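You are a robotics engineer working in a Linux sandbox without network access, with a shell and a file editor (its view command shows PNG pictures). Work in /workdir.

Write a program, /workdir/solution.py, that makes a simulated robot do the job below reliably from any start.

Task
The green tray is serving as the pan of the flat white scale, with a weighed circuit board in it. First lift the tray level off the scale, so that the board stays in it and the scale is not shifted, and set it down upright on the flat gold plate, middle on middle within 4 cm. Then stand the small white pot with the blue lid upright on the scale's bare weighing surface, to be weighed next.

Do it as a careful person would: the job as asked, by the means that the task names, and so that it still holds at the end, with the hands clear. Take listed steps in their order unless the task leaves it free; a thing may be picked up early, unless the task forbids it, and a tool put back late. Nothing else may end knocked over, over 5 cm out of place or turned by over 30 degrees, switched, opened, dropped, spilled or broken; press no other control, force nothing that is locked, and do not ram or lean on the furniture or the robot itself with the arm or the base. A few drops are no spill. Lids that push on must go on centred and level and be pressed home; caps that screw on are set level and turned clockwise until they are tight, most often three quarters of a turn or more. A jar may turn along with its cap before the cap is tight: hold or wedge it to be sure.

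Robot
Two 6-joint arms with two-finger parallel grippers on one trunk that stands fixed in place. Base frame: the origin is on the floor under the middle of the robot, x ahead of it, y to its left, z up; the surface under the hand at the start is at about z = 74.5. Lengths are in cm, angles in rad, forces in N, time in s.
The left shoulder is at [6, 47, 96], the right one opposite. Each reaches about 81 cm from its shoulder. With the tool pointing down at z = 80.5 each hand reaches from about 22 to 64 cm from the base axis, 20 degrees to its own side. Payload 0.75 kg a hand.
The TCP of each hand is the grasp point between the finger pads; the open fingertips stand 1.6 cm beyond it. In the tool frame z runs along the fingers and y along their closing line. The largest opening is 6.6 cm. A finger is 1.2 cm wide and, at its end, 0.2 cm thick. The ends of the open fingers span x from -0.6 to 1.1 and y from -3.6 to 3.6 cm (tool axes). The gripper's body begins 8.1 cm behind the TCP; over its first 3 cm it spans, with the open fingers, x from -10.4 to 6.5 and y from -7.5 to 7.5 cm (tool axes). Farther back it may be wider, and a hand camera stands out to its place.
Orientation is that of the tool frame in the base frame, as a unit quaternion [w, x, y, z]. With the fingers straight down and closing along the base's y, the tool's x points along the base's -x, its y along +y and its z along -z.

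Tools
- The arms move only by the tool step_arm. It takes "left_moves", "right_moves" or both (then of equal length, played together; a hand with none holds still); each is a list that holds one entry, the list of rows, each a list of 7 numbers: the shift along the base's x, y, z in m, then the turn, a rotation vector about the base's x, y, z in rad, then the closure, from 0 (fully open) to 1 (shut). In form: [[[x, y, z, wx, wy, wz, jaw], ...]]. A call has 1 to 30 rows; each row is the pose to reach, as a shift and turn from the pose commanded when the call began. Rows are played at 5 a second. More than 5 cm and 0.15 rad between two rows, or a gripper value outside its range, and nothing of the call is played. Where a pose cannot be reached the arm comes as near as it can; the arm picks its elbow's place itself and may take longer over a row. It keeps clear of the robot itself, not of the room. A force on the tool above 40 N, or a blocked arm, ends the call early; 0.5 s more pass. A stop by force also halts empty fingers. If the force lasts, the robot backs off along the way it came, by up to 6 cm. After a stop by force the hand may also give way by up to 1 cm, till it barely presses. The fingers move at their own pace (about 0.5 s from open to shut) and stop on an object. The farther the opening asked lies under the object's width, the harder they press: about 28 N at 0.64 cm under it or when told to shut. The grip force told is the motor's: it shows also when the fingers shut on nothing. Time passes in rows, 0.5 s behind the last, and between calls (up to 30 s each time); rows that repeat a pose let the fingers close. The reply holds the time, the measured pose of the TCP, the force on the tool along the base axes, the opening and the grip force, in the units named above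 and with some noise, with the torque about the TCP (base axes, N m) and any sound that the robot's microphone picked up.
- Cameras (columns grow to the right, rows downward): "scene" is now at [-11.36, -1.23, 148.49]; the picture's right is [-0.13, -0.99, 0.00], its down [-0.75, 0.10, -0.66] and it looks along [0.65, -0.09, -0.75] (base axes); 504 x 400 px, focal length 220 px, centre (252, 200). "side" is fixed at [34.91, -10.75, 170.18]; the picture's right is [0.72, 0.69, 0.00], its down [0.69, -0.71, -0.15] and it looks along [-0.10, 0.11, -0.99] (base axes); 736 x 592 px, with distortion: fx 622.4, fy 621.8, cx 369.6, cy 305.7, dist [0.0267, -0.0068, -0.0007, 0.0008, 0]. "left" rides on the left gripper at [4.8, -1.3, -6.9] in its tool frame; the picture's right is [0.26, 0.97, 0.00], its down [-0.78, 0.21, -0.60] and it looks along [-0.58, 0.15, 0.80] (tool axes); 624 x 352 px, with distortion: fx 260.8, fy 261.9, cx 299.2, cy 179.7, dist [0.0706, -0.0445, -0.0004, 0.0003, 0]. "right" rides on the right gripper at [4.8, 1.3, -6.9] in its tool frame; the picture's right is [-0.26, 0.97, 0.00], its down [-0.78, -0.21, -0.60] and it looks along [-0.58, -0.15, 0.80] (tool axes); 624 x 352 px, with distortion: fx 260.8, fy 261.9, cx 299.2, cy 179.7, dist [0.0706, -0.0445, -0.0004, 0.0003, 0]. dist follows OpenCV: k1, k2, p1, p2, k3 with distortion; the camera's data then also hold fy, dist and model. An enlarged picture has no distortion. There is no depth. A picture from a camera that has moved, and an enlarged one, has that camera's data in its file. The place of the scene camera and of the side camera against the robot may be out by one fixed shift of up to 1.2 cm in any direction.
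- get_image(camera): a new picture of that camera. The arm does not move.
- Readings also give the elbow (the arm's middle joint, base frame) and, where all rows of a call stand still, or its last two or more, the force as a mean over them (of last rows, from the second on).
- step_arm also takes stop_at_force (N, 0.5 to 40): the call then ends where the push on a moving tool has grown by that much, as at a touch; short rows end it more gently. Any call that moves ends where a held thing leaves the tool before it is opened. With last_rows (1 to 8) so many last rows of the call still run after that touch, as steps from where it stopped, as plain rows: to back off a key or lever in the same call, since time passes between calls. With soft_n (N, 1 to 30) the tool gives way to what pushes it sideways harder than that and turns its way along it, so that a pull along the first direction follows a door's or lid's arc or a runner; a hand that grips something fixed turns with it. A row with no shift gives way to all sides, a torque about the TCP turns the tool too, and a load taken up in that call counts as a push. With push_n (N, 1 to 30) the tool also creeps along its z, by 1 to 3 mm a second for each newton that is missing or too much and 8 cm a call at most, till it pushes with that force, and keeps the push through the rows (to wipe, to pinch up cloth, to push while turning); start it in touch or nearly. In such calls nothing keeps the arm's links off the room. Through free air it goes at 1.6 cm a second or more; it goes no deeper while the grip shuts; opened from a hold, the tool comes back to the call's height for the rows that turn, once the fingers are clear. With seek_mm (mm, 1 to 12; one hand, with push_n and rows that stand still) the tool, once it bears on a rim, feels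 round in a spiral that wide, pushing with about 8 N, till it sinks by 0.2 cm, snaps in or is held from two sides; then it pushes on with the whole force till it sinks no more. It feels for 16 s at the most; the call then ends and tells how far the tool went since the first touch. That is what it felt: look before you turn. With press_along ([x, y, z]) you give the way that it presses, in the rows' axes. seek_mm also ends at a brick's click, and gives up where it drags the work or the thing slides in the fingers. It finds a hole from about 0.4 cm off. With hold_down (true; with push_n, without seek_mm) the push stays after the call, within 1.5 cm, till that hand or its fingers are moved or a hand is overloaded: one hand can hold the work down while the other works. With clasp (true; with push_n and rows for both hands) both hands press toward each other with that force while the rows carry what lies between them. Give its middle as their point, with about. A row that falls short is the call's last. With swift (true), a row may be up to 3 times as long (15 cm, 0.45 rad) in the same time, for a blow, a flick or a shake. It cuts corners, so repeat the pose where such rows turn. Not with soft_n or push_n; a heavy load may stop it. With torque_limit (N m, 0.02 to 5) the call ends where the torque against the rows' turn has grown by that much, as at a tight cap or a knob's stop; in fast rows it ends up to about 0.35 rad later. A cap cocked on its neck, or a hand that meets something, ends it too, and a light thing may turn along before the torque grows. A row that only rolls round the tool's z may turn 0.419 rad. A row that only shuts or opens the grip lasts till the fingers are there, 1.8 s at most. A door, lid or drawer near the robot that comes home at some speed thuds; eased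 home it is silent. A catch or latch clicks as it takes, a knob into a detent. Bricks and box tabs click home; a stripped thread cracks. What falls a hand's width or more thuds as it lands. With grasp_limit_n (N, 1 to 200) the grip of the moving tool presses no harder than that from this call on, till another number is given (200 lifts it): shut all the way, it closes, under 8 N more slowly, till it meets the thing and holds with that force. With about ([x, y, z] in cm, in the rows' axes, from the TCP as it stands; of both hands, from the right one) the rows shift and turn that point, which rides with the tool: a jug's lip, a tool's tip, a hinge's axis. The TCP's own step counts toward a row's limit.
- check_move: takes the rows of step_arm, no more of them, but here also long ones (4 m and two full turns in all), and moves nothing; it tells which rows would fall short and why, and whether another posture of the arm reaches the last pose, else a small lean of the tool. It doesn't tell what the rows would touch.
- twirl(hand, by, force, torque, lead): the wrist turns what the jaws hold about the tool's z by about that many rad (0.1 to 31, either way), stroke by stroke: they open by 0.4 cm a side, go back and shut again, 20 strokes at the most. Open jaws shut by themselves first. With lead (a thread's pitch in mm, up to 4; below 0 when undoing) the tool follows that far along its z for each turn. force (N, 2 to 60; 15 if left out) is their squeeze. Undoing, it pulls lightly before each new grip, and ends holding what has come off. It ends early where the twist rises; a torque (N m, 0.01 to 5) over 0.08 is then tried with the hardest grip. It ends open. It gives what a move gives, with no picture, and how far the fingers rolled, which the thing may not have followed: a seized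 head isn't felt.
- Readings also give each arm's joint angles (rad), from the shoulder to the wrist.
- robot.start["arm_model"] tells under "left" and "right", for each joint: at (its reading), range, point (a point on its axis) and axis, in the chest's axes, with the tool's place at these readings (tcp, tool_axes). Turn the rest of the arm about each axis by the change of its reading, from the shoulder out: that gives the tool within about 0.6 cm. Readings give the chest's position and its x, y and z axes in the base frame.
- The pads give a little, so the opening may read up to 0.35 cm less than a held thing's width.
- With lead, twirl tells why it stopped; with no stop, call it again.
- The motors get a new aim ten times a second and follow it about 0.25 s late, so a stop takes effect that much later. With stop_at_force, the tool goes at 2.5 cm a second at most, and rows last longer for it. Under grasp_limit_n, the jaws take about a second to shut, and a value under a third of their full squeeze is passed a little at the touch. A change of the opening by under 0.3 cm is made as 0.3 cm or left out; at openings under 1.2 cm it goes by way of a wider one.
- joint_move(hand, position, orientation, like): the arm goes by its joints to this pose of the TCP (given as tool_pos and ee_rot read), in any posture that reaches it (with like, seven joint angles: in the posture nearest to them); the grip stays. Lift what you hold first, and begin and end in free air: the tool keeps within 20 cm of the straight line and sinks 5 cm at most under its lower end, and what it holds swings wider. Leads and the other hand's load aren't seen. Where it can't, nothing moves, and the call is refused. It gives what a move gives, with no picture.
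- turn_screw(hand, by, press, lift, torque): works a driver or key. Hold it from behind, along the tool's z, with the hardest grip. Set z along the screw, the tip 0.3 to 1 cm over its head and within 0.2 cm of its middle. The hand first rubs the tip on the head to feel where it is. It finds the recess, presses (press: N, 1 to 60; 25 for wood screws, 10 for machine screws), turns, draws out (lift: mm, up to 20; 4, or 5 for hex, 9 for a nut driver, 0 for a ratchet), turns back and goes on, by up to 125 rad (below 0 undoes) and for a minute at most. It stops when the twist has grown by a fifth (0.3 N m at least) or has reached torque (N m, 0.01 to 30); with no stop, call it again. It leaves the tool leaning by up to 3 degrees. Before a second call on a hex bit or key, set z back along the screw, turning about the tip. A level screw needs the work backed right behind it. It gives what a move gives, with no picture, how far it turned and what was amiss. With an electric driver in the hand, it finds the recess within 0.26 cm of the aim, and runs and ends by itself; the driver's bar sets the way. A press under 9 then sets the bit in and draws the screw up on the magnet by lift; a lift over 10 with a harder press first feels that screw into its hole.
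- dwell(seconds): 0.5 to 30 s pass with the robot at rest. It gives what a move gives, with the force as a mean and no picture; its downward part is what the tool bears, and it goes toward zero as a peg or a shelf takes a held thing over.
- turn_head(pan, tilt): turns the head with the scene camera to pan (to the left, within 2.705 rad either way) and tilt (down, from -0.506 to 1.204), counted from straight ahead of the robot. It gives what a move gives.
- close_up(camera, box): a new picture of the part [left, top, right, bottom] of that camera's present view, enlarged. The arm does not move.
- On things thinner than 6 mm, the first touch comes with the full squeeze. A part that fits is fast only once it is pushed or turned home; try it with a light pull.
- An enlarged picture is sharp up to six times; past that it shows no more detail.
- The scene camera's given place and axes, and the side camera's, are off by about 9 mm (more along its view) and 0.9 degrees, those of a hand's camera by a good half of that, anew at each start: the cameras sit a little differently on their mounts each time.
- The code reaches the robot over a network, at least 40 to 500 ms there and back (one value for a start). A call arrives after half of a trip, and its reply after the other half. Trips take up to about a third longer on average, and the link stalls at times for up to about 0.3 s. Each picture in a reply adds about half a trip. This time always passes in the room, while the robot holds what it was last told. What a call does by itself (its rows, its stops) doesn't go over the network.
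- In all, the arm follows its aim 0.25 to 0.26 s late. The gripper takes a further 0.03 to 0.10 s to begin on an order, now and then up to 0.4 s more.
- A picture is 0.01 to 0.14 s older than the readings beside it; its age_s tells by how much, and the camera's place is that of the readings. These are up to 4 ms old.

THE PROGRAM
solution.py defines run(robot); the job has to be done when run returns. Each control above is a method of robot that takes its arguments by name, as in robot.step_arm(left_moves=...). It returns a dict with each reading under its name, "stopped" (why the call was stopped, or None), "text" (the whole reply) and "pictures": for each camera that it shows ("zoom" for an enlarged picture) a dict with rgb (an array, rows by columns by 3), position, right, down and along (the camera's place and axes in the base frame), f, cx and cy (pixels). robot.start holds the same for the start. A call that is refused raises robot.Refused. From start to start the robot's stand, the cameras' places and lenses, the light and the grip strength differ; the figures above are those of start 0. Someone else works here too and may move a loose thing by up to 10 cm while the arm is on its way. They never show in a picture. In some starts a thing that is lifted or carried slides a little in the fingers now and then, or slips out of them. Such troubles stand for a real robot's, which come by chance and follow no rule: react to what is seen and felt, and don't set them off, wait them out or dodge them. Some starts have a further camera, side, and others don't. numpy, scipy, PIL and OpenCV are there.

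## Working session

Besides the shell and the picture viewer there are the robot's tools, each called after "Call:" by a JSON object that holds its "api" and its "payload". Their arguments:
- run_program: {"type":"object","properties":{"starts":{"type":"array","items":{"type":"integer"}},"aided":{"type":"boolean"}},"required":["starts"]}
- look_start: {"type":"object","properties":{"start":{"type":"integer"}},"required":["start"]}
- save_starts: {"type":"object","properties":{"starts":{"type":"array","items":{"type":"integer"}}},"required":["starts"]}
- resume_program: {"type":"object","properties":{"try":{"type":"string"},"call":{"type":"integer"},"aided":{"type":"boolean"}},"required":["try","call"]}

Start 0 reads:
clock: 0.0
left_tool_pos: [30.4, 18.19, 107.45]
left_ee_rot: [-0.004, 0.001, 1.0, 0.005]
left_force: [-0.2, 0.3, 0.0]
left_wrist_torque: [0.01, -0.01, 0.01]
left_width: 6.6
left_finger_force: 0.1
left_joint angles: [0.867, 0.072, 0.0, 1.435, 0.002, 1.649, 0.866]
left_elbow: [11.2, 40.78, 125.5]
right_tool_pos: [34.41, -8.42, 101.3]
right_ee_rot: [-0.003, -0.001, 1.0, -0.005]
right_force: [-0.3, -0.2, 1.1]
right_wrist_torque: [-0.08, 0.03, 0.01]
right_width: 6.6
right_finger_force: 0.0
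right_joint angles: [0.937, 0.442, 0.0, 1.107, 0.0, 1.607, 0.934]
right_elbow: [16.8, -32.4, 120.59]
chest position: [-0.0, 0.0, 95.98]
chest axes: [[1.0, -0.0002, 0.0], [0.0002, 1.0, 0.0], [0.0, 0.0, 1.0]]
head pan, tilt: [-0.131, 0.855]
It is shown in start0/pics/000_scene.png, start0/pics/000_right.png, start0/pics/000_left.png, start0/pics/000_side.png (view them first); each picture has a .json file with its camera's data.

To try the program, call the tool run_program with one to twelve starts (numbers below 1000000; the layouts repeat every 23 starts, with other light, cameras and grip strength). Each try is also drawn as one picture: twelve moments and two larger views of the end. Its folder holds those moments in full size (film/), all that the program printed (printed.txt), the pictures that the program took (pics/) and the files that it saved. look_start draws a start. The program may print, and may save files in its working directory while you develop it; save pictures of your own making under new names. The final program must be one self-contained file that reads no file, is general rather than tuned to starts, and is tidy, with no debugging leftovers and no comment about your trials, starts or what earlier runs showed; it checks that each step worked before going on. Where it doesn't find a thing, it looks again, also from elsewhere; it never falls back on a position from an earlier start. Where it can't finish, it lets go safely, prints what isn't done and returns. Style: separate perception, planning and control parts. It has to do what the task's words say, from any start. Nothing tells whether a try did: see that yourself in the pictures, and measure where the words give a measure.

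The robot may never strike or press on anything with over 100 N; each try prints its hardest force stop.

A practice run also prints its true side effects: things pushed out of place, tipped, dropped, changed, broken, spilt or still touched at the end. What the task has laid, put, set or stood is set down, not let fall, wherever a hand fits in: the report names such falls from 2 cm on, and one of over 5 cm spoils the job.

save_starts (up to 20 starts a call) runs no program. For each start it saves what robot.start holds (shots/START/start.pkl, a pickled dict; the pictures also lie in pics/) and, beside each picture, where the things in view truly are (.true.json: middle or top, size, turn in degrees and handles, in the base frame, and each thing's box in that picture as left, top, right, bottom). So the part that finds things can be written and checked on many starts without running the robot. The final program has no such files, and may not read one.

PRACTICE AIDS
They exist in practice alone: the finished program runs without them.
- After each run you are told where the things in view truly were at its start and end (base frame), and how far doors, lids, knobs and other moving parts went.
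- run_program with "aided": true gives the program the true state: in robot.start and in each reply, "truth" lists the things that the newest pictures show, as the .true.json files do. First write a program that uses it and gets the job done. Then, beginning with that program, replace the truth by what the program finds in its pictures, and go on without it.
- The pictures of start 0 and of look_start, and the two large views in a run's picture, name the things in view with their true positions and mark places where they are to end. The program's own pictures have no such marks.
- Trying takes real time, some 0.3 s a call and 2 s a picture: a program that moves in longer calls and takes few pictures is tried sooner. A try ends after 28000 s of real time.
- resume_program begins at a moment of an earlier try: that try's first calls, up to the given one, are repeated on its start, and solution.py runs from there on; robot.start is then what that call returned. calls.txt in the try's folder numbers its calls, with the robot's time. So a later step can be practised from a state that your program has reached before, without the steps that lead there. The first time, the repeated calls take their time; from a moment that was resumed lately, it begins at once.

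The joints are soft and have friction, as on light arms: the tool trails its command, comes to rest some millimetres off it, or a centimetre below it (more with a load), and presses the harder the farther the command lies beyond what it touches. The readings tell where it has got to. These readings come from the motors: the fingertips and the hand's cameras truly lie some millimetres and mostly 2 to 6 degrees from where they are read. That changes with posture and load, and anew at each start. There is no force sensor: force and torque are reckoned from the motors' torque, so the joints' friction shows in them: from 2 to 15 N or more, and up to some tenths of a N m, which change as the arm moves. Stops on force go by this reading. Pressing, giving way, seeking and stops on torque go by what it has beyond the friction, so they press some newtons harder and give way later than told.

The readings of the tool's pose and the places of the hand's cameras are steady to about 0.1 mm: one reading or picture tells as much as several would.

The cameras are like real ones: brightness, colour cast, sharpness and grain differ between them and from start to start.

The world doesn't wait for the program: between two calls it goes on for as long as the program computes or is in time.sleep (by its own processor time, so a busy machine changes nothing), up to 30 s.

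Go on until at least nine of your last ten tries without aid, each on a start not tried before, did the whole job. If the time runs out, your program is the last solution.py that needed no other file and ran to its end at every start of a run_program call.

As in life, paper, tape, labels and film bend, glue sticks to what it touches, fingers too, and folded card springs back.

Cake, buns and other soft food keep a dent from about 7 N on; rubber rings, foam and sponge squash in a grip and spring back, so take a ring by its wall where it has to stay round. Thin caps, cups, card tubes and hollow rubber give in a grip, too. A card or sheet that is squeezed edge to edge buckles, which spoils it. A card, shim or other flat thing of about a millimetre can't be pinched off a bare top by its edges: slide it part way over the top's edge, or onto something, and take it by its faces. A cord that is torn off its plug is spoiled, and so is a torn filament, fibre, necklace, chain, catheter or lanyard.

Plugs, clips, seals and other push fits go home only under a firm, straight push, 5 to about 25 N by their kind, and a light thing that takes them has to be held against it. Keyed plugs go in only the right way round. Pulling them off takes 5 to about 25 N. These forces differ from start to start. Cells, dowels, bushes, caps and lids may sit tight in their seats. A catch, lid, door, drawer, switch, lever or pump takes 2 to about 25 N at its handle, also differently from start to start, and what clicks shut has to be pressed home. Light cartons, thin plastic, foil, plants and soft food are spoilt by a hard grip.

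```bash
cd /workdir; ls -laR . | head -50; cat start0/pics/*.json; nproc; free -g; python3 -c "import cv2, scipy, numpy; print(cv2.__version__, scipy.__version__, numpy.__version__)"; pip list 2>/dev/null
```

```text
.:
total 16
drwxr-xr-x  4 agent agent 4096 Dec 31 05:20 .
drwxr-xr-x 22 root  root  4096 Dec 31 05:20 ..
drwxr-xr-x  2 agent agent 4096 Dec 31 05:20 pics
drwxr-xr-x  3 agent agent 4096 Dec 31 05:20 start0

./pics:
total 8
drwxr-xr-x 2 agent agent 4096 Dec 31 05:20 .
drwxr-xr-x 4 agent agent 4096 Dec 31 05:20 ..

./start0:
total 12
drwxr-xr-x 3 agent agent 4096 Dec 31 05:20 .
drwxr-xr-x 4 agent agent 4096 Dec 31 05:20 ..
drwxr-xr-x 2 agent agent 4096 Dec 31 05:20 pics

./start0/pics:
total 1444
drwxr-xr-x 2 agent agent   4096 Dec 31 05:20 .
drwxr-xr-x 3 agent agent   4096 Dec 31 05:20 ..
-rw-r--r-- 1 agent agent    272 Jan  1  1970 000_left.json
-rw-r--r-- 1 agent agent 292258 Jan  1  1970 000_left.png
-rw-r--r-- 1 agent agent    276 Jan  1  1970 000_right.json
-rw-r--r-- 1 agent agent 279399 Jan  1  1970 000_right.png
-rw-r--r-- 1 agent agent    197 Jan  1  1970 000_scene.json
-rw-r--r-- 1 agent agent 292575 Jan  1  1970 000_scene.png
-rw-r--r-- 1 agent agent    273 Jan  1  1970 000_side.json
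-rw-r--r-- 1 agent agent 581390 Jan  1  1970 000_side.png
{"position": [25.7, 16.8, 114.4], "right": [-0.2561, 0.9665, 0.0104], "down": [0.7816, 0.2008, 0.5906], "along": [0.5688, 0.1594, -0.8069], "f": 260.8, "cx": 299.2, "cy": 179.7, "fy": 261.9, "dist": [0.0706, -0.0445, -0.0004, 0.0003, 0], "model": "radial", "age_s": 0.052}{"position": [29.62, -7.04, 108.36], "right": [0.2532, 0.9673, -0.0137], "down": [0.7806, -0.1959, 0.5936], "along": [0.5715, -0.161, -0.8047], "f": 260.8, "cx": 299.2, "cy": 179.7, "fy": 261.9, "dist": [0.0706, -0.0445, -0.0004, 0.0003, 0], "model": "radial", "age_s": 0.033}{"position": [-11.36, -1.23, 148.49], "right": [-0.1313, -0.9913, 0.0], "down": [-0.7478, 0.099, -0.6565], "along": [0.6508, -0.0862, -0.7544], "f": 220.2, "cx": 252.0, "cy": 200.0, "age_s": 0.051}{"position": [34.91, -10.75, 170.18], "right": [0.719, 0.695, 0.0], "down": [0.6871, -0.7109, -0.1498], "along": [-0.1041, 0.1077, -0.9887], "f": 622.4, "cx": 369.6, "cy": 305.7, "fy": 621.8, "dist": [0.0267, -0.0068, -0.0007, 0.0008, 0], "model": "radial", "age_s": 0.095}2
               total        used        free      shared  buff/cache   available
Mem:               3           0           3           0           0           3
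Swap:              0           0           0
4.12.0 1.16.1 2.3.5
```

View /workdir/start0/pics/000_scene.png

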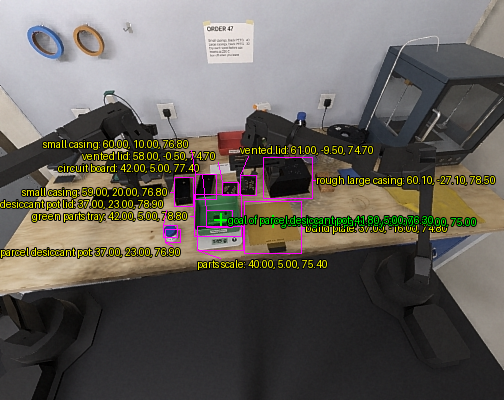

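View /workdir/start0/pics/000_right.png

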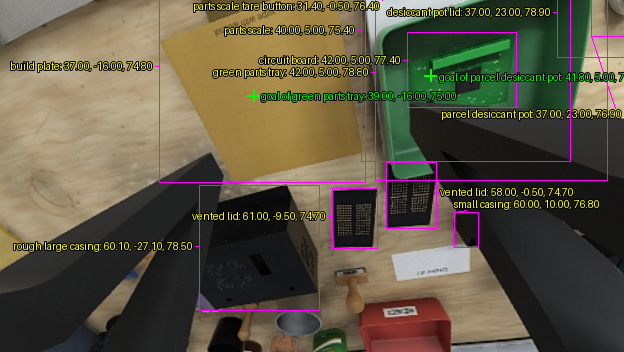

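View /workdir/start0/pics/000_left.png

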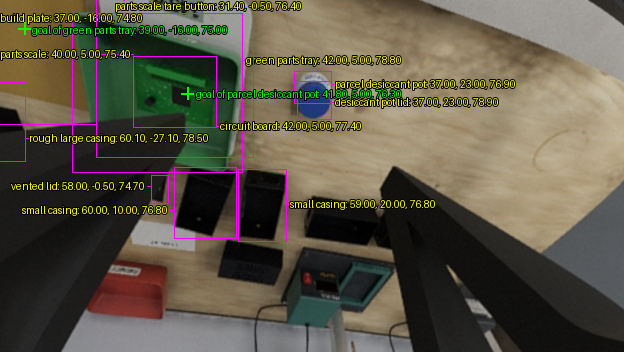

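View /workdir/start0/pics/000_side.png

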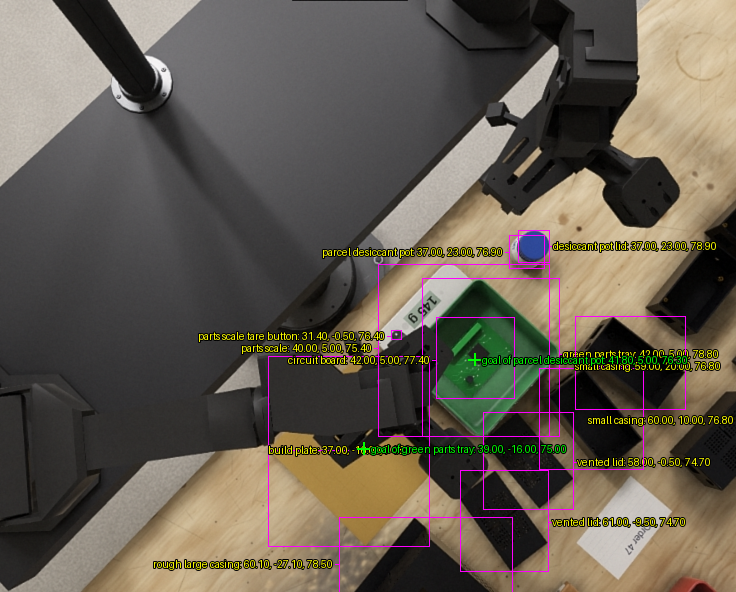

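Call:
{"api": "save_starts", "payload": {"starts": [0,1,2,3,4,5,6,7,8,9,10,11,12,13,14,15,16,17,18,19]}}

```text
shots/0: start.pkl, pics/000_scene.true.json, pics/000_right.true.json, pics/000_left.true.json, pics/000_side.true.json
shots/1: start.pkl, pics/000_scene.true.json, pics/000_right.true.json, pics/000_left.true.json, pics/000_side.true.json
shots/2: start.pkl, pics/000_scene.true.json, pics/000_right.true.json, pics/000_left.true.json, pics/000_side.true.json
shots/3: start.pkl, pics/000_scene.true.json, pics/000_right.true.json, pics/000_left.true.json, pics/000_side.true.json
shots/4: start.pkl, pics/000_scene.true.json, pics/000_right.true.json, pics/000_left.true.json, pics/000_side.true.json
shots/5: start.pkl, pics/000_scene.true.json, pics/000_right.true.json, pics/000_left.true.json, pics/000_side.true.json
shots/6: start.pkl, pics/000_scene.true.json, pics/000_right.true.json, pics/000_left.true.json, pics/000_side.true.json
shots/7: start.pkl, pics/000_scene.true.json, pics/000_right.true.json, pics/000_left.true.json, pics/000_side.true.json
shots/8: start.pkl, pics/000_scene.true.json, pics/000_right.true.json, pics/000_left.true.json, pics/000_side.true.json
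shots/9: start.pkl, pics/000_scene.true.json, pics/000_right.true.json, pics/000_left.true.json, pics/000_side.true.json
shots/10: start.pkl, pics/000_scene.true.json, pics/000_right.true.json, pics/000_left.true.json, pics/000_side.true.json
shots/11: start.pkl, pics/000_scene.true.json, pics/000_right.true.json, pics/000_left.true.json, pics/000_side.true.json
shots/12: start.pkl, pics/000_scene.true.json, pics/000_right.true.json, pics/000_left.true.json, pics/000_side.true.json
shots/13: start.pkl, pics/000_scene.true.json, pics/000_right.true.json, pics/000_left.true.json, pics/000_side.true.json
shots/14: start.pkl, pics/000_scene.true.json, pics/000_right.true.json, pics/000_left.true.json, pics/000_side.true.json
shots/15: start.pkl, pics/000_scene.true.json, pics/000_right.true.json, pics/000_left.true.json, pics/000_side.true.json
shots/16: start.pkl, pics/000_scene.true.json, pics/000_right.true.json, pics/000_left.true.json, pics/000_side.true.json
shots/17: start.pkl, pics/000_scene.true.json, pics/000_right.true.json, pics/000_left.true.json, pics/000_side.true.json
shots/18: start.pkl, pics/000_scene.true.json, pics/000_right.true.json, pics/000_left.true.json, pics/000_side.true.json
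shots/19: start.pkl, pics/000_scene.true.json, pics/000_right.true.json, pics/000_left.true.json, pics/000_side.true.json
```

```bash
cd /workdir; ls -la shots/0 shots/0/pics; cat shots/0/pics/000_scene.true.json; echo; python3 -c "
import pickle
d=pickle.load(open('shots/0/start.pkl','rb'))
for k,v in d.items():
    if k=='pictures':
        for c,p in v.items():
            print(c,{a:(b if a!='rgb' else (b.shape,b.dtype)) for a,b in p.items()})
    else: print(k,repr(v))
"
```

```text
shots/0:
total 3172
drwxr-xr-x  3 agent agent    4096 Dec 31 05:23 .
drwxr-xr-x 22 agent agent    4096 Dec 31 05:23 ..
drwxr-xr-x  2 agent agent    4096 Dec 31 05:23 pics
-rw-r--r--  1 agent agent 3235254 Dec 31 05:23 start.pkl

shots/0/pics:
total 1440
drwxr-xr-x 2 agent agent   4096 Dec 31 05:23 .
drwxr-xr-x 3 agent agent   4096 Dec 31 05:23 ..
-rw-r--r-- 1 agent agent    272 Jan  1  1970 000_left.json
-rw-r--r-- 1 agent agent 280109 Jan  1  1970 000_left.png
-rw-r--r-- 1 agent agent   2116 Jan  1  1970 000_left.true.json
-rw-r--r-- 1 agent agent    276 Jan  1  1970 000_right.json
-rw-r--r-- 1 agent agent 268328 Jan  1  1970 000_right.png
-rw-r--r-- 1 agent agent   2122 Jan  1  1970 000_right.true.json
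-rw-r--r-- 1 agent agent    197 Jan  1  1970 000_scene.json
-rw-r--r-- 1 agent agent 287319 Jan  1  1970 000_scene.png
-rw-r--r-- 1 agent agent   2126 Jan  1  1970 000_scene.true.json
-rw-r--r-- 1 agent agent    273 Jan  1  1970 000_side.json
-rw-r--r-- 1 agent agent 585966 Jan  1  1970 000_side.png
-rw-r--r-- 1 agent agent   2155 Jan  1  1970 000_side.true.json
{"time_s": 0.0, "things": [{"name": "green parts tray", "centre": [42.0, 5.0, 78.8], "size": [17.0, 16.0, 5.0], "yaw": -90.0, "tilt": 0, "foot_top_z": [76.3, 81.3], "box": [194, 194, 241, 236]}, {"name": "build plate", "centre": [37.0, -16.0, 74.8], "size": [20.0, 24.0, 0.8], "yaw": -90.0, "tilt": 1, "foot_top_z": [74.3, 75.3], "box": [244, 201, 301, 253]}, {"name": "parcel desiccant pot", "centre": [37.0, 23.0, 76.9], "size": [5.2, 5.2, 4.8], "yaw": -90.0, "tilt": 0, "foot_top_z": [74.5, 79.3], "box": [165, 229, 180, 242]}, {"name": "parts scale pan", "top": [41.8, 5.0, 76.3], "size": [14.6, 14.0], "yaw": -90.0}, {"name": "parts scale", "centre": [40.0, 5.0, 75.4], "size": [17.0, 22.0, 1.8], "yaw": -90.0, "tilt": 0, "foot_top_z": [74.5, 76.3], "box": [197, 226, 243, 250]}, {"name": "parts scale tare button", "centre": [31.4, -0.5, 76.4], "handles": [[31.4, -0.5, 76.6]], "moves": "slides", "axis": [0.0, 0.0, -1.0], "now": -0.0, "shut_open": [0.0, 0.2]}, {"name": "circuit board", "centre": [42.0, 5.0, 77.4], "size": [10.0, 7.0, 1.4], "yaw": -90.0, "tilt": 0, "foot_top_z": [76.7, 78.1], "box": [206, 210, 232, 227]}, {"name": "desiccant pot lid", "centre": [37.0, 23.0, 78.9], "size": [4.4, 4.4, 1.5], "yaw": -90.0, "tilt": 0, "foot_top_z": [78.1, 79.6], "box": [163, 225, 177, 237]}, {"name": "vented lid", "centre": [58.0, -0.5, 74.7], "size": [6.8, 12.5, 0.3], "yaw": -97.0, "tilt": 0, "foot_top_z": [74.5, 74.8], "box":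 [222, 182, 238, 195]}, {"name": "vented lid", "centre": [61.0, -9.5, 74.7], "size": [6.8, 12.5, 0.3], "yaw": -101.0, "tilt": 0, "foot_top_z": [74.5, 74.8], "box": [240, 175, 256, 195]}, {"name": "rough large casing", "centre": [60.1, -27.1, 78.5], "size": [18.7, 16.5, 8.0], "yaw": 93.0, "tilt": 180, "foot_top_z": [74.5, 82.5], "box": [263, 157, 312, 198]}, {"name": "small casing", "centre": [60.0, 10.0, 76.8], "size": [6.9, 12.7, 4.6], "yaw": -99.0, "tilt": 0, "foot_top_z": [74.5, 79.1], "box": [195, 174, 216, 199]}, {"name": "small casing", "centre": [59.0, 20.0, 76.8], "size": [6.9, 12.7, 4.6], "yaw": -86.0, "tilt": 0, "foot_top_z": [74.5, 79.1], "box": [174, 177, 193, 206]}]}
stopped None
text 'clock: 0.0\nleft_tool_pos: [30.4, 18.19, 107.45]\nleft_ee_rot: [-0.004, 0.001, 1.0, 0.005]\nleft_force: [-0.2, 0.3, 0.0]\nleft_wrist_torque: [0.01, -0.01, 0.01]\nleft_width: 6.6\nleft_finger_force: 0.1\nleft_joint angles: [0.867, 0.072, 0.0, 1.435, 0.002, 1.649, 0.866]\nleft_elbow: [11.2, 40.78, 125.5]\nright_tool_pos: [34.41, -8.42, 101.3]\nright_ee_rot: [-0.003, -0.001, 1.0, -0.005]\nright_force: [-0.3, -0.2, 1.1]\nright_wrist_torque: [-0.08, 0.03, 0.01]\nright_width: 6.6\nright_finger_force: 0.0\nright_joint angles: [0.937, 0.442, 0.0, 1.107, 0.0, 1.607, 0.934]\nright_elbow: [16.8, -32.4, 120.59]\nchest position: [-0.0, 0.0, 95.98]\nchest axes: [[1.0, -0.0002, 0.0], [0.0002, 1.0, 0.0], [0.0, 0.0, 1.0]]\nhead pan, tilt: [-0.131, 0.855]'
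clock 0.0
left_tool_pos [30.4, 18.19, 107.45]
left_ee_rot [-0.004, 0.001, 1.0, 0.005]
left_force [-0.2, 0.3, 0.0]
left_wrist_torque [0.01, -0.01, 0.01]
left_width 6.6
left_finger_force 0.1
left_joint angles [0.867, 0.072, 0.0, 1.435, 0.002, 1.649, 0.866]
left_elbow [11.2, 40.78, 125.5]
right_tool_pos [34.41, -8.42, 101.3]
right_ee_rot [-0.003, -0.001, 1.0, -0.005]
right_force [-0.3, -0.2, 1.1]
right_wrist_torque [-0.08, 0.03, 0.01]
right_width 6.6
right_finger_force 0.0
right_joint angles [0.937, 0.442, 0.0, 1.107, 0.0, 1.607, 0.934]
right_elbow [16.8, -32.4, 120.59]
chest position [-0.0, 0.0, 95.98]
chest axes [[1.0, -0.0002, 0.0], [0.0002, 1.0, 0.0], [0.0, 0.0, 1.0]]
head pan, tilt [-0.131, 0.855]
scene {'position': array([-11.36,  -1.23, 148.49]), 'right': array([-0.1313, -0.9913,  0.    ]), 'down': array([-0.7478,  0.099 , -0.6565]), 'along': array([ 0.6508, -0.0862, -0.7544]), 'f': 220.2, 'cx': 252.0, 'cy': 200.0, 'age_s': 0.051, 'rgb': ((400, 504, 3), dtype('uint8'))}
right {'position': array([ 29.62,  -7.04, 108.36]), 'right': array([ 0.2532,  0.9673, -0.0137]), 'down': array([ 0.7806, -0.1959,  0.5936]), 'along': array([ 0.5715, -0.161 , -0.8047]), 'f': 260.8, 'cx': 299.2, 'cy': 179.7, 'fy': 261.9, 'dist': array([ 0.0706, -0.0445, -0.0004,  0.0003,  0.    ]), 'model': 'radial', 'age_s': 0.033, 'rgb': ((352, 624, 3), dtype('uint8'))}
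left {'position': array([ 25.7,  16.8, 114.4]), 'right': array([-0.2561,  0.9665,  0.0104]), 'down': array([0.7816, 0.2008, 0.5906]), 'along': array([ 0.5688,  0.1594, -0.8069]), 'f': 260.8, 'cx': 299.2, 'cy': 179.7, 'fy': 261.9, 'dist': array([ 0.0706, -0.0445, -0.0004,  0.0003,  0.    ]), 'model': 'radial', 'age_s': 0.052, 'rgb': ((352, 624, 3), dtype('uint8'))}
side {'position': array([ 34.91, -10.75, 170.18]), 'right': array([0.719, 0.695, 0.   ]), 'down': array([ 0.6871, -0.7109, -0.1498]), 'along': array([-0.1041,  0.1077, -0.9887]), 'f': 622.4, 'cx': 369.6, 'cy': 305.7, 'fy': 621.8, 'dist': array([ 0.0267, -0.0068, -0.0007,  0.0008,  0.    ]), 'model': 'radial', 'age_s': 0.095, 'rgb': ((592, 736, 3), dtype('uint8'))}
arm_model {'left': {'at': [0.86725, 0.07173, 0.0, 1.43449, 0.00157, 1.64951, 0.86533], 'range': [[-3.05433, 3.05433], [-1.81514, 1.22173], [0.0, 0.0], [0.03491, 3.10669], [-3.05433, 3.05433], [-1.8326, 2.19911], [-3.05433, 3.05433]], 'point': [[6.0, 47.0, -4.8], [6.0, 47.0, 0.0], [6.0, 47.0, 0.0], [11.23, 40.83, 29.5], [24.15, 25.61, 30.79], [30.6, 18.0, 31.43], [30.5, 18.11, 20.96]], 'axis': [[0.0, 0.0, -1.0], [0.7625, 0.647, 0.0], [0.0, 0.0, 0.0], [0.7625, 0.647, 0.0], [-0.6456, 0.7609, -0.0645], [0.7626, 0.6469, -0.0015], [0.0102, -0.0097, 0.9999]], 'slides': [False, False, False, False, False, False, False], 'tcp': [30.41, 18.2, 11.46], 'tool_axes': [[-1.0, 0.001, 0.0095], [0.0011, 1.0, 0.0097], [-0.0095, 0.0097, -0.9999]]}, 'right': {'at': [0.93654, 0.44087, 0.0, 1.10654, -0.00035, 1.60727, 0.93427], 'range': [[-3.05433, 3.05433], [-1.81514, 1.22173], [0.0, 0.0], [0.03491, 3.10669], [-3.05433, 3.05433], [-1.8326, 2.19911], [-3.05433, 3.05433]], 'point': [[6.0, -47.0, -4.81], [6.0, -47.0, 0.0], [6.0, -47.0, 0.0], [16.78, -32.35, 24.59], [28.63, -16.24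, 25.06], [34.55, -8.19, 25.29], [34.47, -8.3, 14.82]], 'axis': [[0.0, 0.0, 1.0], [-0.8055, 0.5926, 0.0], [0.0, 0.0, 0.0], [-0.8055, 0.5926, 0.0], [0.5924, 0.8053, 0.0233], [-0.8055, 0.5926, -0.0003], [-0.0075, -0.0108, -0.9999]], 'slides': [False, False, False, False, False, False, False], 'tcp': [34.41, -8.41, 5.32], 'tool_axes': [[-1.0, -0.0015, 0.0068], [-0.0015, 0.9999, -0.0108], [-0.0067, -0.0108, -0.9999]]}}
```

Call:
{"api": "save_starts", "payload": {"starts": [20,21,22,23,24,25,26,27,28,29,30,31,32,33,34,35,36,37,38,39]}}

```text
shots/20: start.pkl, pics/000_scene.true.json, pics/000_right.true.json, pics/000_left.true.json, pics/000_side.true.json
shots/21: start.pkl, pics/000_scene.true.json, pics/000_right.true.json, pics/000_left.true.json, pics/000_side.true.json
shots/22: start.pkl, pics/000_scene.true.json, pics/000_right.true.json, pics/000_left.true.json, pics/000_side.true.json
shots/23: start.pkl, pics/000_scene.true.json, pics/000_right.true.json, pics/000_left.true.json, pics/000_side.true.json
shots/24: start.pkl, pics/000_scene.true.json, pics/000_right.true.json, pics/000_left.true.json, pics/000_side.true.json
shots/25: start.pkl, pics/000_scene.true.json, pics/000_right.true.json, pics/000_left.true.json, pics/000_side.true.json
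shots/26: start.pkl, pics/000_scene.true.json, pics/000_right.true.json, pics/000_left.true.json, pics/000_side.true.json
shots/27: start.pkl, pics/000_scene.true.json, pics/000_right.true.json, pics/000_left.true.json, pics/000_side.true.json
shots/28: start.pkl, pics/000_scene.true.json, pics/000_right.true.json, pics/000_left.true.json, pics/000_side.true.json
shots/29: start.pkl, pics/000_scene.true.json, pics/000_right.true.json, pics/000_left.true.json, pics/000_side.true.json
shots/30: start.pkl, pics/000_scene.true.json, pics/000_right.true.json, pics/000_left.true.json, pics/000_side.true.json
shots/31: start.pkl, pics/000_scene.true.json, pics/000_right.true.json, pics/000_left.true.json, pics/000_side.true.json
shots/32: start.pkl, pics/000_scene.true.json, pics/000_right.true.json, pics/000_left.true.json, pics/000_side.true.json
shots/33: start.pkl, pics/000_scene.true.json, pics/000_right.true.json, pics/000_left.true.json, pics/000_side.true.json
shots/34: start.pkl, pics/000_scene.true.json, pics/000_right.true.json, pics/000_left.true.json, pics/000_side.true.json
shots/35: start.pkl, pics/000_scene.true.json, pics/000_right.true.json, pics/000_left.true.json, pics/000_side.true.json
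shots/36: start.pkl, pics/000_scene.true.json, pics/000_right.true.json, pics/000_left.true.json, pics/000_side.true.json
shots/37: start.pkl, pics/000_scene.true.json, pics/000_right.true.json, pics/000_left.true.json, pics/000_side.true.json
shots/38: start.pkl, pics/000_scene.true.json, pics/000_right.true.json, pics/000_left.true.json, pics/000_side.true.json
shots/39: start.pkl, pics/000_scene.true.json, pics/000_right.true.json, pics/000_left.true.json, pics/000_side.true.json
```

```bash
cd /workdir; cat > summ.py <<'E'
import pickle,json,glob,sys
for s in range(40):
    d=pickle.load(open(f'shots/{s}/start.pkl','rb'))
    T={}
    for f in glob.glob(f'shots/{s}/pics/*.true.json'):
        for t in json.load(open(f))['things']: T[t['name']]=t
    g=lambda n:(T[n].get('centre',T[n].get('top')),T[n]['size'],T[n]['yaw']) if n in T else None
    print(s,list(d['pictures']),d['left_tool_pos'],d['right_tool_pos'],d['chest position'],d['head pan, tilt'], d['pictures']['scene']['position'],d['pictures']['scene']['f'])
    print('   tray',g('green parts tray'),'plate',g('build plate'),'\n   pot',g('parcel desiccant pot'),'pan',g('parts scale pan'),'scale',g('parts scale'))
E
python3 summ.py
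```

```text
0 ['scene', 'right', 'left', 'side'] [30.4, 18.19, 107.45] [34.41, -8.42, 101.3] [-0.0, 0.0, 95.98] [-0.131, 0.855] [-11.36  -1.23 148.49] 220.2
   tray ([42.0, 5.0, 78.8], [17.0, 16.0, 5.0], -90.0) plate ([37.0, -16.0, 74.8], [20.0, 24.0, 0.8], -90.0) 
   pot ([37.0, 23.0, 76.9], [5.2, 5.2, 4.8], -90.0) pan ([41.8, 5.0, 76.3], [14.6, 14.0], -90.0) scale ([40.0, 5.0, 75.4], [17.0, 22.0, 1.8], -90.0)
1 ['scene', 'right', 'left', 'side'] [33.47, 25.17, 108.36] [34.21, -9.06, 101.39] [-0.0, -0.01, 96.02] [0.026, 0.846] [-11.23   0.25 148.56] 250.7
   tray ([42.0, 10.0, 78.8], [17.0, 16.0, 5.0], -90.0) plate ([37.0, -11.0, 74.8], [20.0, 24.0, 0.8], -90.0) 
   pot ([37.0, 28.0, 76.9], [5.2, 5.2, 4.8], -90.0) pan ([41.8, 10.0, 76.3], [14.6, 14.0], -90.0) scale ([40.0, 10.0, 75.4], [17.0, 22.0, 1.8], -90.0)
2 ['scene', 'right', 'left', 'side'] [31.29, 16.68, 108.79] [33.2, -12.22, 100.29] [-0.0, 0.0, 95.99] [-0.176, 0.962] [-12.21  -1.51 147.52] 210.7
   tray ([37.0, 5.0, 78.8], [17.0, 16.0, 5.0], -90.0) plate ([32.0, -16.0, 74.8], [20.0, 24.0, 0.8], -90.0) 
   pot ([32.0, 23.0, 76.9], [5.2, 5.2, 4.8], -90.0) pan ([36.8, 5.0, 76.3], [14.6, 14.0], -90.0) scale ([35.0, 5.0, 75.4], [17.0, 22.0, 1.8], -90.0)
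3 ['scene', 'right', 'left', 'side'] [36.54, 20.38, 104.75] [33.07, -12.56, 98.49] [0.01, 0.0, 95.99] [-0.197, 1.1] [-13.4   -1.45 146.41] 259.9
   tray ([42.0, 5.0, 78.8], [17.0, 16.0, 5.0], -90.0) plate ([37.0, -16.0, 74.8], [20.0, 24.0, 0.8], -90.0) 
   pot ([37.0, 23.0, 76.9], [5.2, 5.2, 4.8], -90.0) pan ([41.8, 5.0, 76.3], [14.6, 14.0], -90.0) scale ([40.0, 5.0, 75.4], [17.0, 22.0, 1.8], -90.0)
4 ['scene', 'right', 'left', 'side'] [40.9, 37.4, 104.39] [34.96, -4.93, 96.02] [-0.01, -0.01, 96.0] [-0.01, 0.929] [-1.183e+01 -1.000e-01  1.478e+02] 236.7
   tray ([42.0, 10.0, 78.8], [17.0, 16.0, 5.0], -90.0) plate ([37.0, -11.0, 74.8], [20.0, 24.0, 0.8], -90.0) 
   pot ([37.0, 28.0, 76.9], [5.2, 5.2, 4.8], -90.0) pan ([41.8, 10.0, 76.3], [14.6, 14.0], -90.0) scale ([40.0, 10.0, 75.4], [17.0, 22.0, 1.8], -90.0)
5 ['scene', 'right', 'left', 'side'] [31.59, 16.02, 109.2] [27.34, -9.63, 107.65] [-0.01, 0.01, 96.02] [0.049, 1.157] [-13.8    0.33 146.  ] 250.5
   tray ([37.0, 5.0, 78.8], [17.0, 16.0, 5.0], -90.0) plate ([32.0, -16.0, 74.8], [20.0, 24.0, 0.8], -90.0) 
   pot ([32.0, 23.0, 76.9], [5.2, 5.2, 4.8], -90.0) pan ([36.8, 5.0, 76.3], [14.6, 14.0], -90.0) scale ([35.0, 5.0, 75.4], [17.0, 22.0, 1.8], -90.0)
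6 ['scene', 'right', 'left', 'side'] [34.96, 22.9, 104.24] [33.14, -12.53, 101.02] [0.0, 0.0, 95.99] [0.19, 1.007] [-12.61   1.56 147.12] 241.7
   tray ([42.0, 5.0, 78.8], [17.0, 16.0, 5.0], -90.0) plate ([37.0, -16.0, 74.8], [20.0, 24.0, 0.8], -90.0) 
   pot ([37.0, 23.0, 76.9], [5.2, 5.2, 4.8], -90.0) pan ([41.8, 5.0, 76.3], [14.6, 14.0], -90.0) scale ([40.0, 5.0, 75.4], [17.0, 22.0, 1.8], -90.0)
7 ['scene', 'right', 'left', 'side'] [38.0, 28.48, 103.57] [35.13, -3.8, 95.94] [-0.0, 0.01, 96.0] [0.227, 1.094] [-13.4    1.69 146.45] 202.9
   tray ([42.0, 10.0, 78.8], [17.0, 16.0, 5.0], -90.0) plate ([37.0, -11.0, 74.8], [20.0, 24.0, 0.8], -90.0) 
   pot ([37.0, 28.0, 76.9], [5.2, 5.2, 4.8], -90.0) pan ([41.8, 10.0, 76.3], [14.6, 14.0], -90.0) scale ([40.0, 10.0, 75.4], [17.0, 22.0, 1.8], -90.0)
8 ['scene', 'right', 'left', 'side'] [35.95, 21.37, 102.71] [34.66, -7.01, 102.66] [-0.01, -0.0, 95.99] [0.072, 0.937] [-11.91   0.63 147.73] 225.2
   tray ([37.0, 5.0, 78.8], [17.0, 16.0, 5.0], -90.0) plate ([32.0, -16.0, 74.8], [20.0, 24.0, 0.8], -90.0) 
   pot ([32.0, 23.0, 76.9], [5.2, 5.2, 4.8], -90.0) pan ([36.8, 5.0, 76.3], [14.6, 14.0], -90.0) scale ([35.0, 5.0, 75.4], [17.0, 22.0, 1.8], -90.0)
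9 ['scene', 'right', 'left', 'side'] [36.21, 29.49, 102.62] [28.16, -6.86, 105.47] [0.01, -0.01, 95.99] [0.112, 0.993] [-12.39   0.94 147.25] 230.6
   tray ([42.0, 10.0, 78.8], [17.0, 16.0, 5.0], -90.0) plate ([37.0, -11.0, 74.8], [20.0, 24.0, 0.8], -90.0) 
   pot ([37.0, 28.0, 76.9], [5.2, 5.2, 4.8], -90.0) pan ([41.8, 10.0, 76.3], [14.6, 14.0], -90.0) scale ([40.0, 10.0, 75.4], [17.0, 22.0, 1.8], -90.0)
10 ['scene', 'right', 'left', 'side'] [40.01, 23.47, 101.46] [28.52, -5.43, 105.52] [0.02, 0.0, 95.99] [-0.115, 0.92] [-11.81  -1.03 147.89] 249.1
   tray ([37.0, 5.0, 78.8], [17.0, 16.0, 5.0], -90.0) plate ([32.0, -16.0, 74.8], [20.0, 24.0, 0.8], -90.0) 
   pot ([32.0, 23.0, 76.9], [5.2, 5.2, 4.8], -90.0) pan ([36.8, 5.0, 76.3], [14.6, 14.0], -90.0) scale ([35.0, 5.0, 75.4], [17.0, 22.0, 1.8], -90.0)
11 ['scene', 'right', 'left', 'side'] [39.21, 27.99, 100.23] [34.02, -9.87, 103.87] [-0.0, -0.0, 96.0] [0.101, 1.168] [-13.92   0.68 145.93] 210.1
   tray ([37.0, 5.0, 78.8], [17.0, 16.0, 5.0], -90.0) plate ([32.0, -16.0, 74.8], [20.0, 24.0, 0.8], -90.0) 
   pot ([32.0, 23.0, 76.9], [5.2, 5.2, 4.8], -90.0) pan ([36.8, 5.0, 76.3], [14.6, 14.0], -90.0) scale ([35.0, 5.0, 75.4], [17.0, 22.0, 1.8], -90.0)
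12 ['scene', 'right', 'left', 'side'] [37.37, 18.76, 100.04] [33.71, -10.83, 104.87] [-0.0, 0.0, 96.0] [-0.185, 0.981] [-12.38  -1.55 147.35] 202.0
   tray ([37.0, 5.0, 78.8], [17.0, 16.0, 5.0], -90.0) plate ([32.0, -16.0, 74.8], [20.0, 24.0, 0.8], -90.0) 
   pot ([32.0, 23.0, 76.9], [5.2, 5.2, 4.8], -90.0) pan ([36.8, 5.0, 76.3], [14.6, 14.0], -90.0) scale ([35.0, 5.0, 75.4], [17.0, 22.0, 1.8], -90.0)
13 ['scene', 'right', 'left', 'side'] [31.47, 16.18, 105.16] [28.44, -5.67, 105.19] [0.01, -0.01, 95.99] [0.115, 1.066] [-13.01   0.9  146.67] 244.1
   tray ([37.0, 5.0, 78.8], [17.0, 16.0, 5.0], -90.0) plate ([32.0, -16.0, 74.8], [20.0, 24.0, 0.8], -90.0) 
   pot ([32.0, 23.0, 76.9], [5.2, 5.2, 4.8], -90.0) pan ([36.8, 5.0, 76.3], [14.6, 14.0], -90.0) scale ([35.0, 5.0, 75.4], [17.0, 22.0, 1.8], -90.0)
14 ['scene', 'right', 'left', 'side'] [37.38, 25.43, 102.0] [34.05, -9.67, 101.24] [-0.0, 0.01, 95.99] [0.066, 1.182] [-14.05   0.44 145.82] 196.8
   tray ([37.0, 5.0, 78.8], [17.0, 16.0, 5.0], -90.0) plate ([32.0, -16.0, 74.8], [20.0, 24.0, 0.8], -90.0) 
   pot ([32.0, 23.0, 76.9], [5.2, 5.2, 4.8], -90.0) pan ([36.8, 5.0, 76.3], [14.6, 14.0], -90.0) scale ([35.0, 5.0, 75.4], [17.0, 22.0, 1.8], -90.0)
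15 ['scene', 'right', 'left', 'side'] [34.56, 23.68, 107.84] [27.78, -8.45, 106.77] [-0.02, 0.01, 96.02] [-0.169, 0.888] [-11.65  -1.56 148.18] 200.6
   tray ([37.0, 5.0, 78.8], [17.0, 16.0, 5.0], -90.0) plate ([32.0, -16.0, 74.8], [20.0, 24.0, 0.8], -90.0) 
   pot ([32.0, 23.0, 76.9], [5.2, 5.2, 4.8], -90.0) pan ([36.8, 5.0, 76.3], [14.6, 14.0], -90.0) scale ([35.0, 5.0, 75.4], [17.0, 22.0, 1.8], -90.0)
16 ['scene', 'right', 'left', 'side'] [26.07, 12.74, 108.63] [27.16, -10.06, 106.4] [0.01, -0.01, 96.01] [0.052, 1.138] [-13.62   0.38 146.13] 226.2
   tray ([37.0, 5.0, 78.8], [17.0, 16.0, 5.0], -90.0) plate ([32.0, -16.0, 74.8], [20.0, 24.0, 0.8], -90.0) 
   pot ([32.0, 23.0, 76.9], [5.2, 5.2, 4.8], -90.0) pan ([36.8, 5.0, 76.3], [14.6, 14.0], -90.0) scale ([35.0, 5.0, 75.4], [17.0, 22.0, 1.8], -90.0)
17 ['scene', 'right', 'left', 'side'] [38.39, 26.72, 104.13] [34.18, -9.26, 101.28] [0.01, 0.01, 95.99] [0.171, 1.077] [-13.16   1.3  146.58] 194.5
   tray ([37.0, 5.0, 78.8], [17.0, 16.0, 5.0], -90.0) plate ([32.0, -16.0, 74.8], [20.0, 24.0, 0.8], -90.0) 
   pot ([32.0, 23.0, 76.9], [5.2, 5.2, 4.8], -90.0) pan ([36.8, 5.0, 76.3], [14.6, 14.0], -90.0) scale ([35.0, 5.0, 75.4], [17.0, 22.0, 1.8], -90.0)
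18 ['scene', 'right', 'left', 'side'] [47.75, 35.35, 99.32] [27.88, -7.98, 106.32] [0.01, -0.02, 96.0] [0.033, 1.194] [-14.15   0.22 145.75] 207.3
   tray ([37.0, 5.0, 78.8], [17.0, 16.0, 5.0], -90.0) plate ([32.0, -16.0, 74.8], [20.0, 24.0, 0.8], -90.0) 
   pot ([32.0, 23.0, 76.9], [5.2, 5.2, 4.8], -90.0) pan ([36.8, 5.0, 76.3], [14.6, 14.0], -90.0) scale ([35.0, 5.0, 75.4], [17.0, 22.0, 1.8], -90.0)
19 ['scene', 'right', 'left', 'side'] [44.11, 32.22, 103.01] [27.88, -7.98, 108.28] [0.0, -0.0, 96.02] [0.054, 1.016] [-12.54   0.44 147.06] 260.3
   tray ([37.0, 5.0, 78.8], [17.0, 16.0, 5.0], -90.0) plate ([32.0, -16.0, 74.8], [20.0, 24.0, 0.8], -90.0) 
   pot ([32.0, 23.0, 76.9], [5.2, 5.2, 4.8], -90.0) pan ([36.8, 5.0, 76.3], [14.6, 14.0], -90.0) scale ([35.0, 5.0, 75.4], [17.0, 22.0, 1.8], -90.0)
20 ['scene', 'right', 'left', 'side'] [36.18, 21.13, 105.65] [39.1, -14.77, 96.11] [0.01, 0.0, 96.01] [0.037, 1.094] [-13.22   0.28 146.44] 207.6
   tray ([37.0, 5.0, 78.8], [17.0, 16.0, 5.0], -90.0) plate ([32.0, -16.0, 74.8], [20.0, 24.0, 0.8], -90.0) 
   pot ([32.0, 23.0, 76.9], [5.2, 5.2, 4.8], -90.0) pan ([36.8, 5.0, 76.3], [14.6, 14.0], -90.0) scale ([35.0, 5.0, 75.4], [17.0, 22.0, 1.8], -90.0)
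21 ['scene', 'right', 'left', 'side'] [40.9, 26.53, 103.61] [34.48, -7.93, 99.21] [-0.02, -0.01, 95.99] [0.246, 0.998] [-12.63   2.03 147.2 ] 195.8
   tray ([37.0, 5.0, 78.8], [17.0, 16.0, 5.0], -90.0) plate ([32.0, -16.0, 74.8], [20.0, 24.0, 0.8], -90.0) 
   pot ([32.0, 23.0, 76.9], [5.2, 5.2, 4.8], -90.0) pan ([36.8, 5.0, 76.3], [14.6, 14.0], -90.0) scale ([35.0, 5.0, 75.4], [17.0, 22.0, 1.8], -90.0)
22 ['scene', 'right', 'left', 'side'] [42.42, 28.84, 104.3] [27.63, -8.73, 105.65] [0.0, 0.0, 96.02] [-0.182, 1.096] [-13.36  -1.34 146.43] 221.9
   tray ([37.0, 5.0, 78.8], [17.0, 16.0, 5.0], -90.0) plate ([32.0, -16.0, 74.8], [20.0, 24.0, 0.8], -90.0) 
   pot ([32.0, 23.0, 76.9], [5.2, 5.2, 4.8], -90.0) pan ([36.8, 5.0, 76.3], [14.6, 14.0], -90.0) scale ([35.0, 5.0, 75.4], [17.0, 22.0, 1.8], -90.0)
23 ['scene', 'right', 'left', 'side'] [34.16, 24.13, 106.52] [34.36, -8.6, 98.54] [0.01, -0.0, 96.01] [-0.014, 0.983] [-1.2250e+01 -1.1000e-01  1.4734e+02] 188.4
   tray ([42.0, 5.0, 78.8], [17.0, 16.0, 5.0], -90.0) plate ([37.0, -16.0, 74.8], [20.0, 24.0, 0.8], -90.0) 
   pot ([37.0, 23.0, 76.9], [5.2, 5.2, 4.8], -90.0) pan ([41.8, 5.0, 76.3], [14.6, 14.0], -90.0) scale ([40.0, 5.0, 75.4], [17.0, 22.0, 1.8], -90.0)
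24 ['scene', 'right', 'left', 'side'] [34.5, 23.69, 108.68] [28.35, -5.96, 108.49] [0.0, 0.0, 96.01] [0.213, 1.005] [-12.62   1.75 147.15] 253.6
   tray ([42.0, 10.0, 78.8], [17.0, 16.0, 5.0], -90.0) plate ([37.0, -11.0, 74.8], [20.0, 24.0, 0.8], -90.0) 
   pot ([37.0, 28.0, 76.9], [5.2, 5.2, 4.8], -90.0) pan ([41.8, 10.0, 76.3], [14.6, 14.0], -90.0) scale ([40.0, 10.0, 75.4], [17.0, 22.0, 1.8], -90.0)
25 ['scene', 'right', 'left', 'side'] [37.31, 18.92, 102.52] [33.49, -11.45, 101.83] [0.01, -0.01, 96.03] [-0.108, 0.972] [-12.22  -0.92 147.43] 217.8
   tray ([37.0, 5.0, 78.8], [17.0, 16.0, 5.0], -90.0) plate ([32.0, -16.0, 74.8], [20.0, 24.0, 0.8], -90.0) 
   pot ([32.0, 23.0, 76.9], [5.2, 5.2, 4.8], -90.0) pan ([36.8, 5.0, 76.3], [14.6, 14.0], -90.0) scale ([35.0, 5.0, 75.4], [17.0, 22.0, 1.8], -90.0)
26 ['scene', 'right', 'left', 'side'] [36.83, 19.92, 103.73] [33.16, -12.56, 105.1] [-0.0, 0.01, 95.99] [-0.148, 0.962] [-12.18  -1.28 147.52] 226.6
   tray ([42.0, 5.0, 78.8], [17.0, 16.0, 5.0], -90.0) plate ([37.0, -16.0, 74.8], [20.0, 24.0, 0.8], -90.0) 
   pot ([37.0, 23.0, 76.9], [5.2, 5.2, 4.8], -90.0) pan ([41.8, 5.0, 76.3], [14.6, 14.0], -90.0) scale ([40.0, 5.0, 75.4], [17.0, 22.0, 1.8], -90.0)
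27 ['scene', 'right', 'left', 'side'] [46.0, 35.89, 102.09] [35.08, -4.44, 99.84] [-0.0, -0.02, 95.99] [0.183, 1.061] [-13.05   1.42 146.7 ] 225.8
   tray ([42.0, 10.0, 78.8], [17.0, 16.0, 5.0], -90.0) plate ([37.0, -11.0, 74.8], [20.0, 24.0, 0.8], -90.0) 
   pot ([37.0, 28.0, 76.9], [5.2, 5.2, 4.8], -90.0) pan ([41.8, 10.0, 76.3], [14.6, 14.0], -90.0) scale ([40.0, 10.0, 75.4], [17.0, 22.0, 1.8], -90.0)
28 ['scene', 'right', 'left', 'side'] [36.47, 26.18, 99.9] [33.91, -10.15, 103.35] [0.01, -0.02, 95.99] [-0.243, 0.96] [-12.32  -2.08 147.53] 232.5
   tray ([37.0, 5.0, 78.8], [17.0, 16.0, 5.0], -90.0) plate ([32.0, -16.0, 74.8], [20.0, 24.0, 0.8], -90.0) 
   pot ([32.0, 23.0, 76.9], [5.2, 5.2, 4.8], -90.0) pan ([36.8, 5.0, 76.3], [14.6, 14.0], -90.0) scale ([35.0, 5.0, 75.4], [17.0, 22.0, 1.8], -90.0)
29 ['scene', 'right', 'left', 'side'] [32.16, 14.72, 106.41] [27.49, -9.31, 106.48] [-0.0, 0.01, 95.99] [0.044, 0.799] [-10.91   0.44 149.02] 244.6
   tray ([42.0, 5.0, 78.8], [17.0, 16.0, 5.0], -90.0) plate ([37.0, -16.0, 74.8], [20.0, 24.0, 0.8], -90.0) 
   pot ([37.0, 23.0, 76.9], [5.2, 5.2, 4.8], -90.0) pan ([41.8, 5.0, 76.3], [14.6, 14.0], -90.0) scale ([40.0, 5.0, 75.4], [17.0, 22.0, 1.8], -90.0)
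30 ['scene', 'right', 'left', 'side'] [39.37, 34.5, 99.62] [34.6, -7.35, 101.75] [0.0, -0.01, 96.0] [-0.051, 0.803] [-10.94  -0.49 148.97] 211.6
   tray ([42.0, 10.0, 78.8], [17.0, 16.0, 5.0], -90.0) plate ([37.0, -11.0, 74.8], [20.0, 24.0, 0.8], -90.0) 
   pot ([37.0, 28.0, 76.9], [5.2, 5.2, 4.8], -90.0) pan ([41.8, 10.0, 76.3], [14.6, 14.0], -90.0) scale ([40.0, 10.0, 75.4], [17.0, 22.0, 1.8], -90.0)
31 ['scene', 'right', 'left', 'side'] [35.44, 22.19, 103.84] [33.68, -10.76, 100.21] [-0.0, -0.0, 96.01] [-0.208, 0.991] [-12.51  -1.73 147.26] 228.2
   tray ([37.0, 5.0, 78.8], [17.0, 16.0, 5.0], -90.0) plate ([32.0, -16.0, 74.8], [20.0, 24.0, 0.8], -90.0) 
   pot ([32.0, 23.0, 76.9], [5.2, 5.2, 4.8], -90.0) pan ([36.8, 5.0, 76.3], [14.6, 14.0], -90.0) scale ([35.0, 5.0, 75.4], [17.0, 22.0, 1.8], -90.0)
32 ['scene', 'right', 'left', 'side'] [41.79, 35.65, 99.29] [34.92, -5.74, 102.18] [-0.01, 0.0, 96.0] [-0.089, 0.913] [-11.74  -0.8  147.94] 250.9
   tray ([42.0, 10.0, 78.8], [17.0, 16.0, 5.0], -90.0) plate ([37.0, -11.0, 74.8], [20.0, 24.0, 0.8], -90.0) 
   pot ([37.0, 28.0, 76.9], [5.2, 5.2, 4.8], -90.0) pan ([41.8, 10.0, 76.3], [14.6, 14.0], -90.0) scale ([40.0, 10.0, 75.4], [17.0, 22.0, 1.8], -90.0)
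33 ['scene', 'right', 'left', 'side'] [37.69, 25.42, 100.35] [28.46, -5.68, 105.89] [0.01, 0.02, 96.01] [0.258, 0.958] [-12.35   2.21 147.54] 212.2
   tray ([37.0, 5.0, 78.8], [17.0, 16.0, 5.0], -90.0) plate ([32.0, -16.0, 74.8], [20.0, 24.0, 0.8], -90.0) 
   pot ([32.0, 23.0, 76.9], [5.2, 5.2, 4.8], -90.0) pan ([36.8, 5.0, 76.3], [14.6, 14.0], -90.0) scale ([35.0, 5.0, 75.4], [17.0, 22.0, 1.8], -90.0)
34 ['scene', 'right', 'left', 'side'] [31.6, 16.1, 106.23] [28.06, -7.31, 104.57] [0.01, 0.01, 96.0] [-0.063, 1.126] [-13.51  -0.45 146.22] 256.8
   tray ([37.0, 5.0, 78.8], [17.0, 16.0, 5.0], -90.0) plate ([32.0, -16.0, 74.8], [20.0, 24.0, 0.8], -90.0) 
   pot ([32.0, 23.0, 76.9], [5.2, 5.2, 4.8], -90.0) pan ([36.8, 5.0, 76.3], [14.6, 14.0], -90.0) scale ([35.0, 5.0, 75.4], [17.0, 22.0, 1.8], -90.0)
35 ['scene', 'right', 'left', 'side'] [35.96, 21.42, 104.96] [39.3, -14.1, 96.06] [-0.0, -0.01, 96.01] [-0.175, 0.864] [-11.49  -1.63 148.39] 234.3
   tray ([37.0, 5.0, 78.8], [17.0, 16.0, 5.0], -90.0) plate ([32.0, -16.0, 74.8], [20.0, 24.0, 0.8], -90.0) 
   pot ([32.0, 23.0, 76.9], [5.2, 5.2, 4.8], -90.0) pan ([36.8, 5.0, 76.3], [14.6, 14.0], -90.0) scale ([35.0, 5.0, 75.4], [17.0, 22.0, 1.8], -90.0)
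36 ['scene', 'right', 'left', 'side'] [30.47, 18.1, 106.67] [34.83, -6.49, 102.5] [-0.01, -0.0, 95.99] [-0.178, 0.867] [-11.52  -1.65 148.36] 191.7
   tray ([37.0, 5.0, 78.8], [17.0, 16.0, 5.0], -90.0) plate ([32.0, -16.0, 74.8], [20.0, 24.0, 0.8], -90.0) 
   pot ([32.0, 23.0, 76.9], [5.2, 5.2, 4.8], -90.0) pan ([36.8, 5.0, 76.3], [14.6, 14.0], -90.0) scale ([35.0, 5.0, 75.4], [17.0, 22.0, 1.8], -90.0)
37 ['scene', 'right', 'left', 'side'] [41.87, 28.8, 101.21] [28.02, -7.41, 106.63] [-0.0, 0.01, 96.0] [0.201, 0.904] [-11.81   1.81 148.03] 233.9
   tray ([37.0, 5.0, 78.8], [17.0, 16.0, 5.0], -90.0) plate ([32.0, -16.0, 74.8], [20.0, 24.0, 0.8], -90.0) 
   pot ([32.0, 23.0, 76.9], [5.2, 5.2, 4.8], -90.0) pan ([36.8, 5.0, 76.3], [14.6, 14.0], -90.0) scale ([35.0, 5.0, 75.4], [17.0, 22.0, 1.8], -90.0)
38 ['scene', 'right', 'left', 'side'] [30.78, 17.65, 106.41] [33.03, -12.8, 102.89] [-0.02, 0.01, 96.01] [-0.168, 1.042] [-12.87  -1.33 146.84] 231.6
   tray ([37.0, 5.0, 78.8], [17.0, 16.0, 5.0], -90.0) plate ([32.0, -16.0, 74.8], [20.0, 24.0, 0.8], -90.0) 
   pot ([32.0, 23.0, 76.9], [5.2, 5.2, 4.8], -90.0) pan ([36.8, 5.0, 76.3], [14.6, 14.0], -90.0) scale ([35.0, 5.0, 75.4], [17.0, 22.0, 1.8], -90.0)
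39 ['scene', 'right', 'left', 'side'] [44.26, 32.69, 99.49] [33.31, -11.97, 102.65] [-0.02, -0.0, 96.0] [-0.218, 1.025] [-12.79  -1.75 147.  ] 237.8
   tray ([37.0, 5.0, 78.8], [17.0, 16.0, 5.0], -90.0) plate ([32.0, -16.0, 74.8], [20.0, 24.0, 0.8], -90.0) 
   pot ([32.0, 23.0, 76.9], [5.2, 5.2, 4.8], -90.0) pan ([36.8, 5.0, 76.3], [14.6, 14.0], -90.0) scale ([35.0, 5.0, 75.4], [17.0, 22.0, 1.8], -90.0)
```

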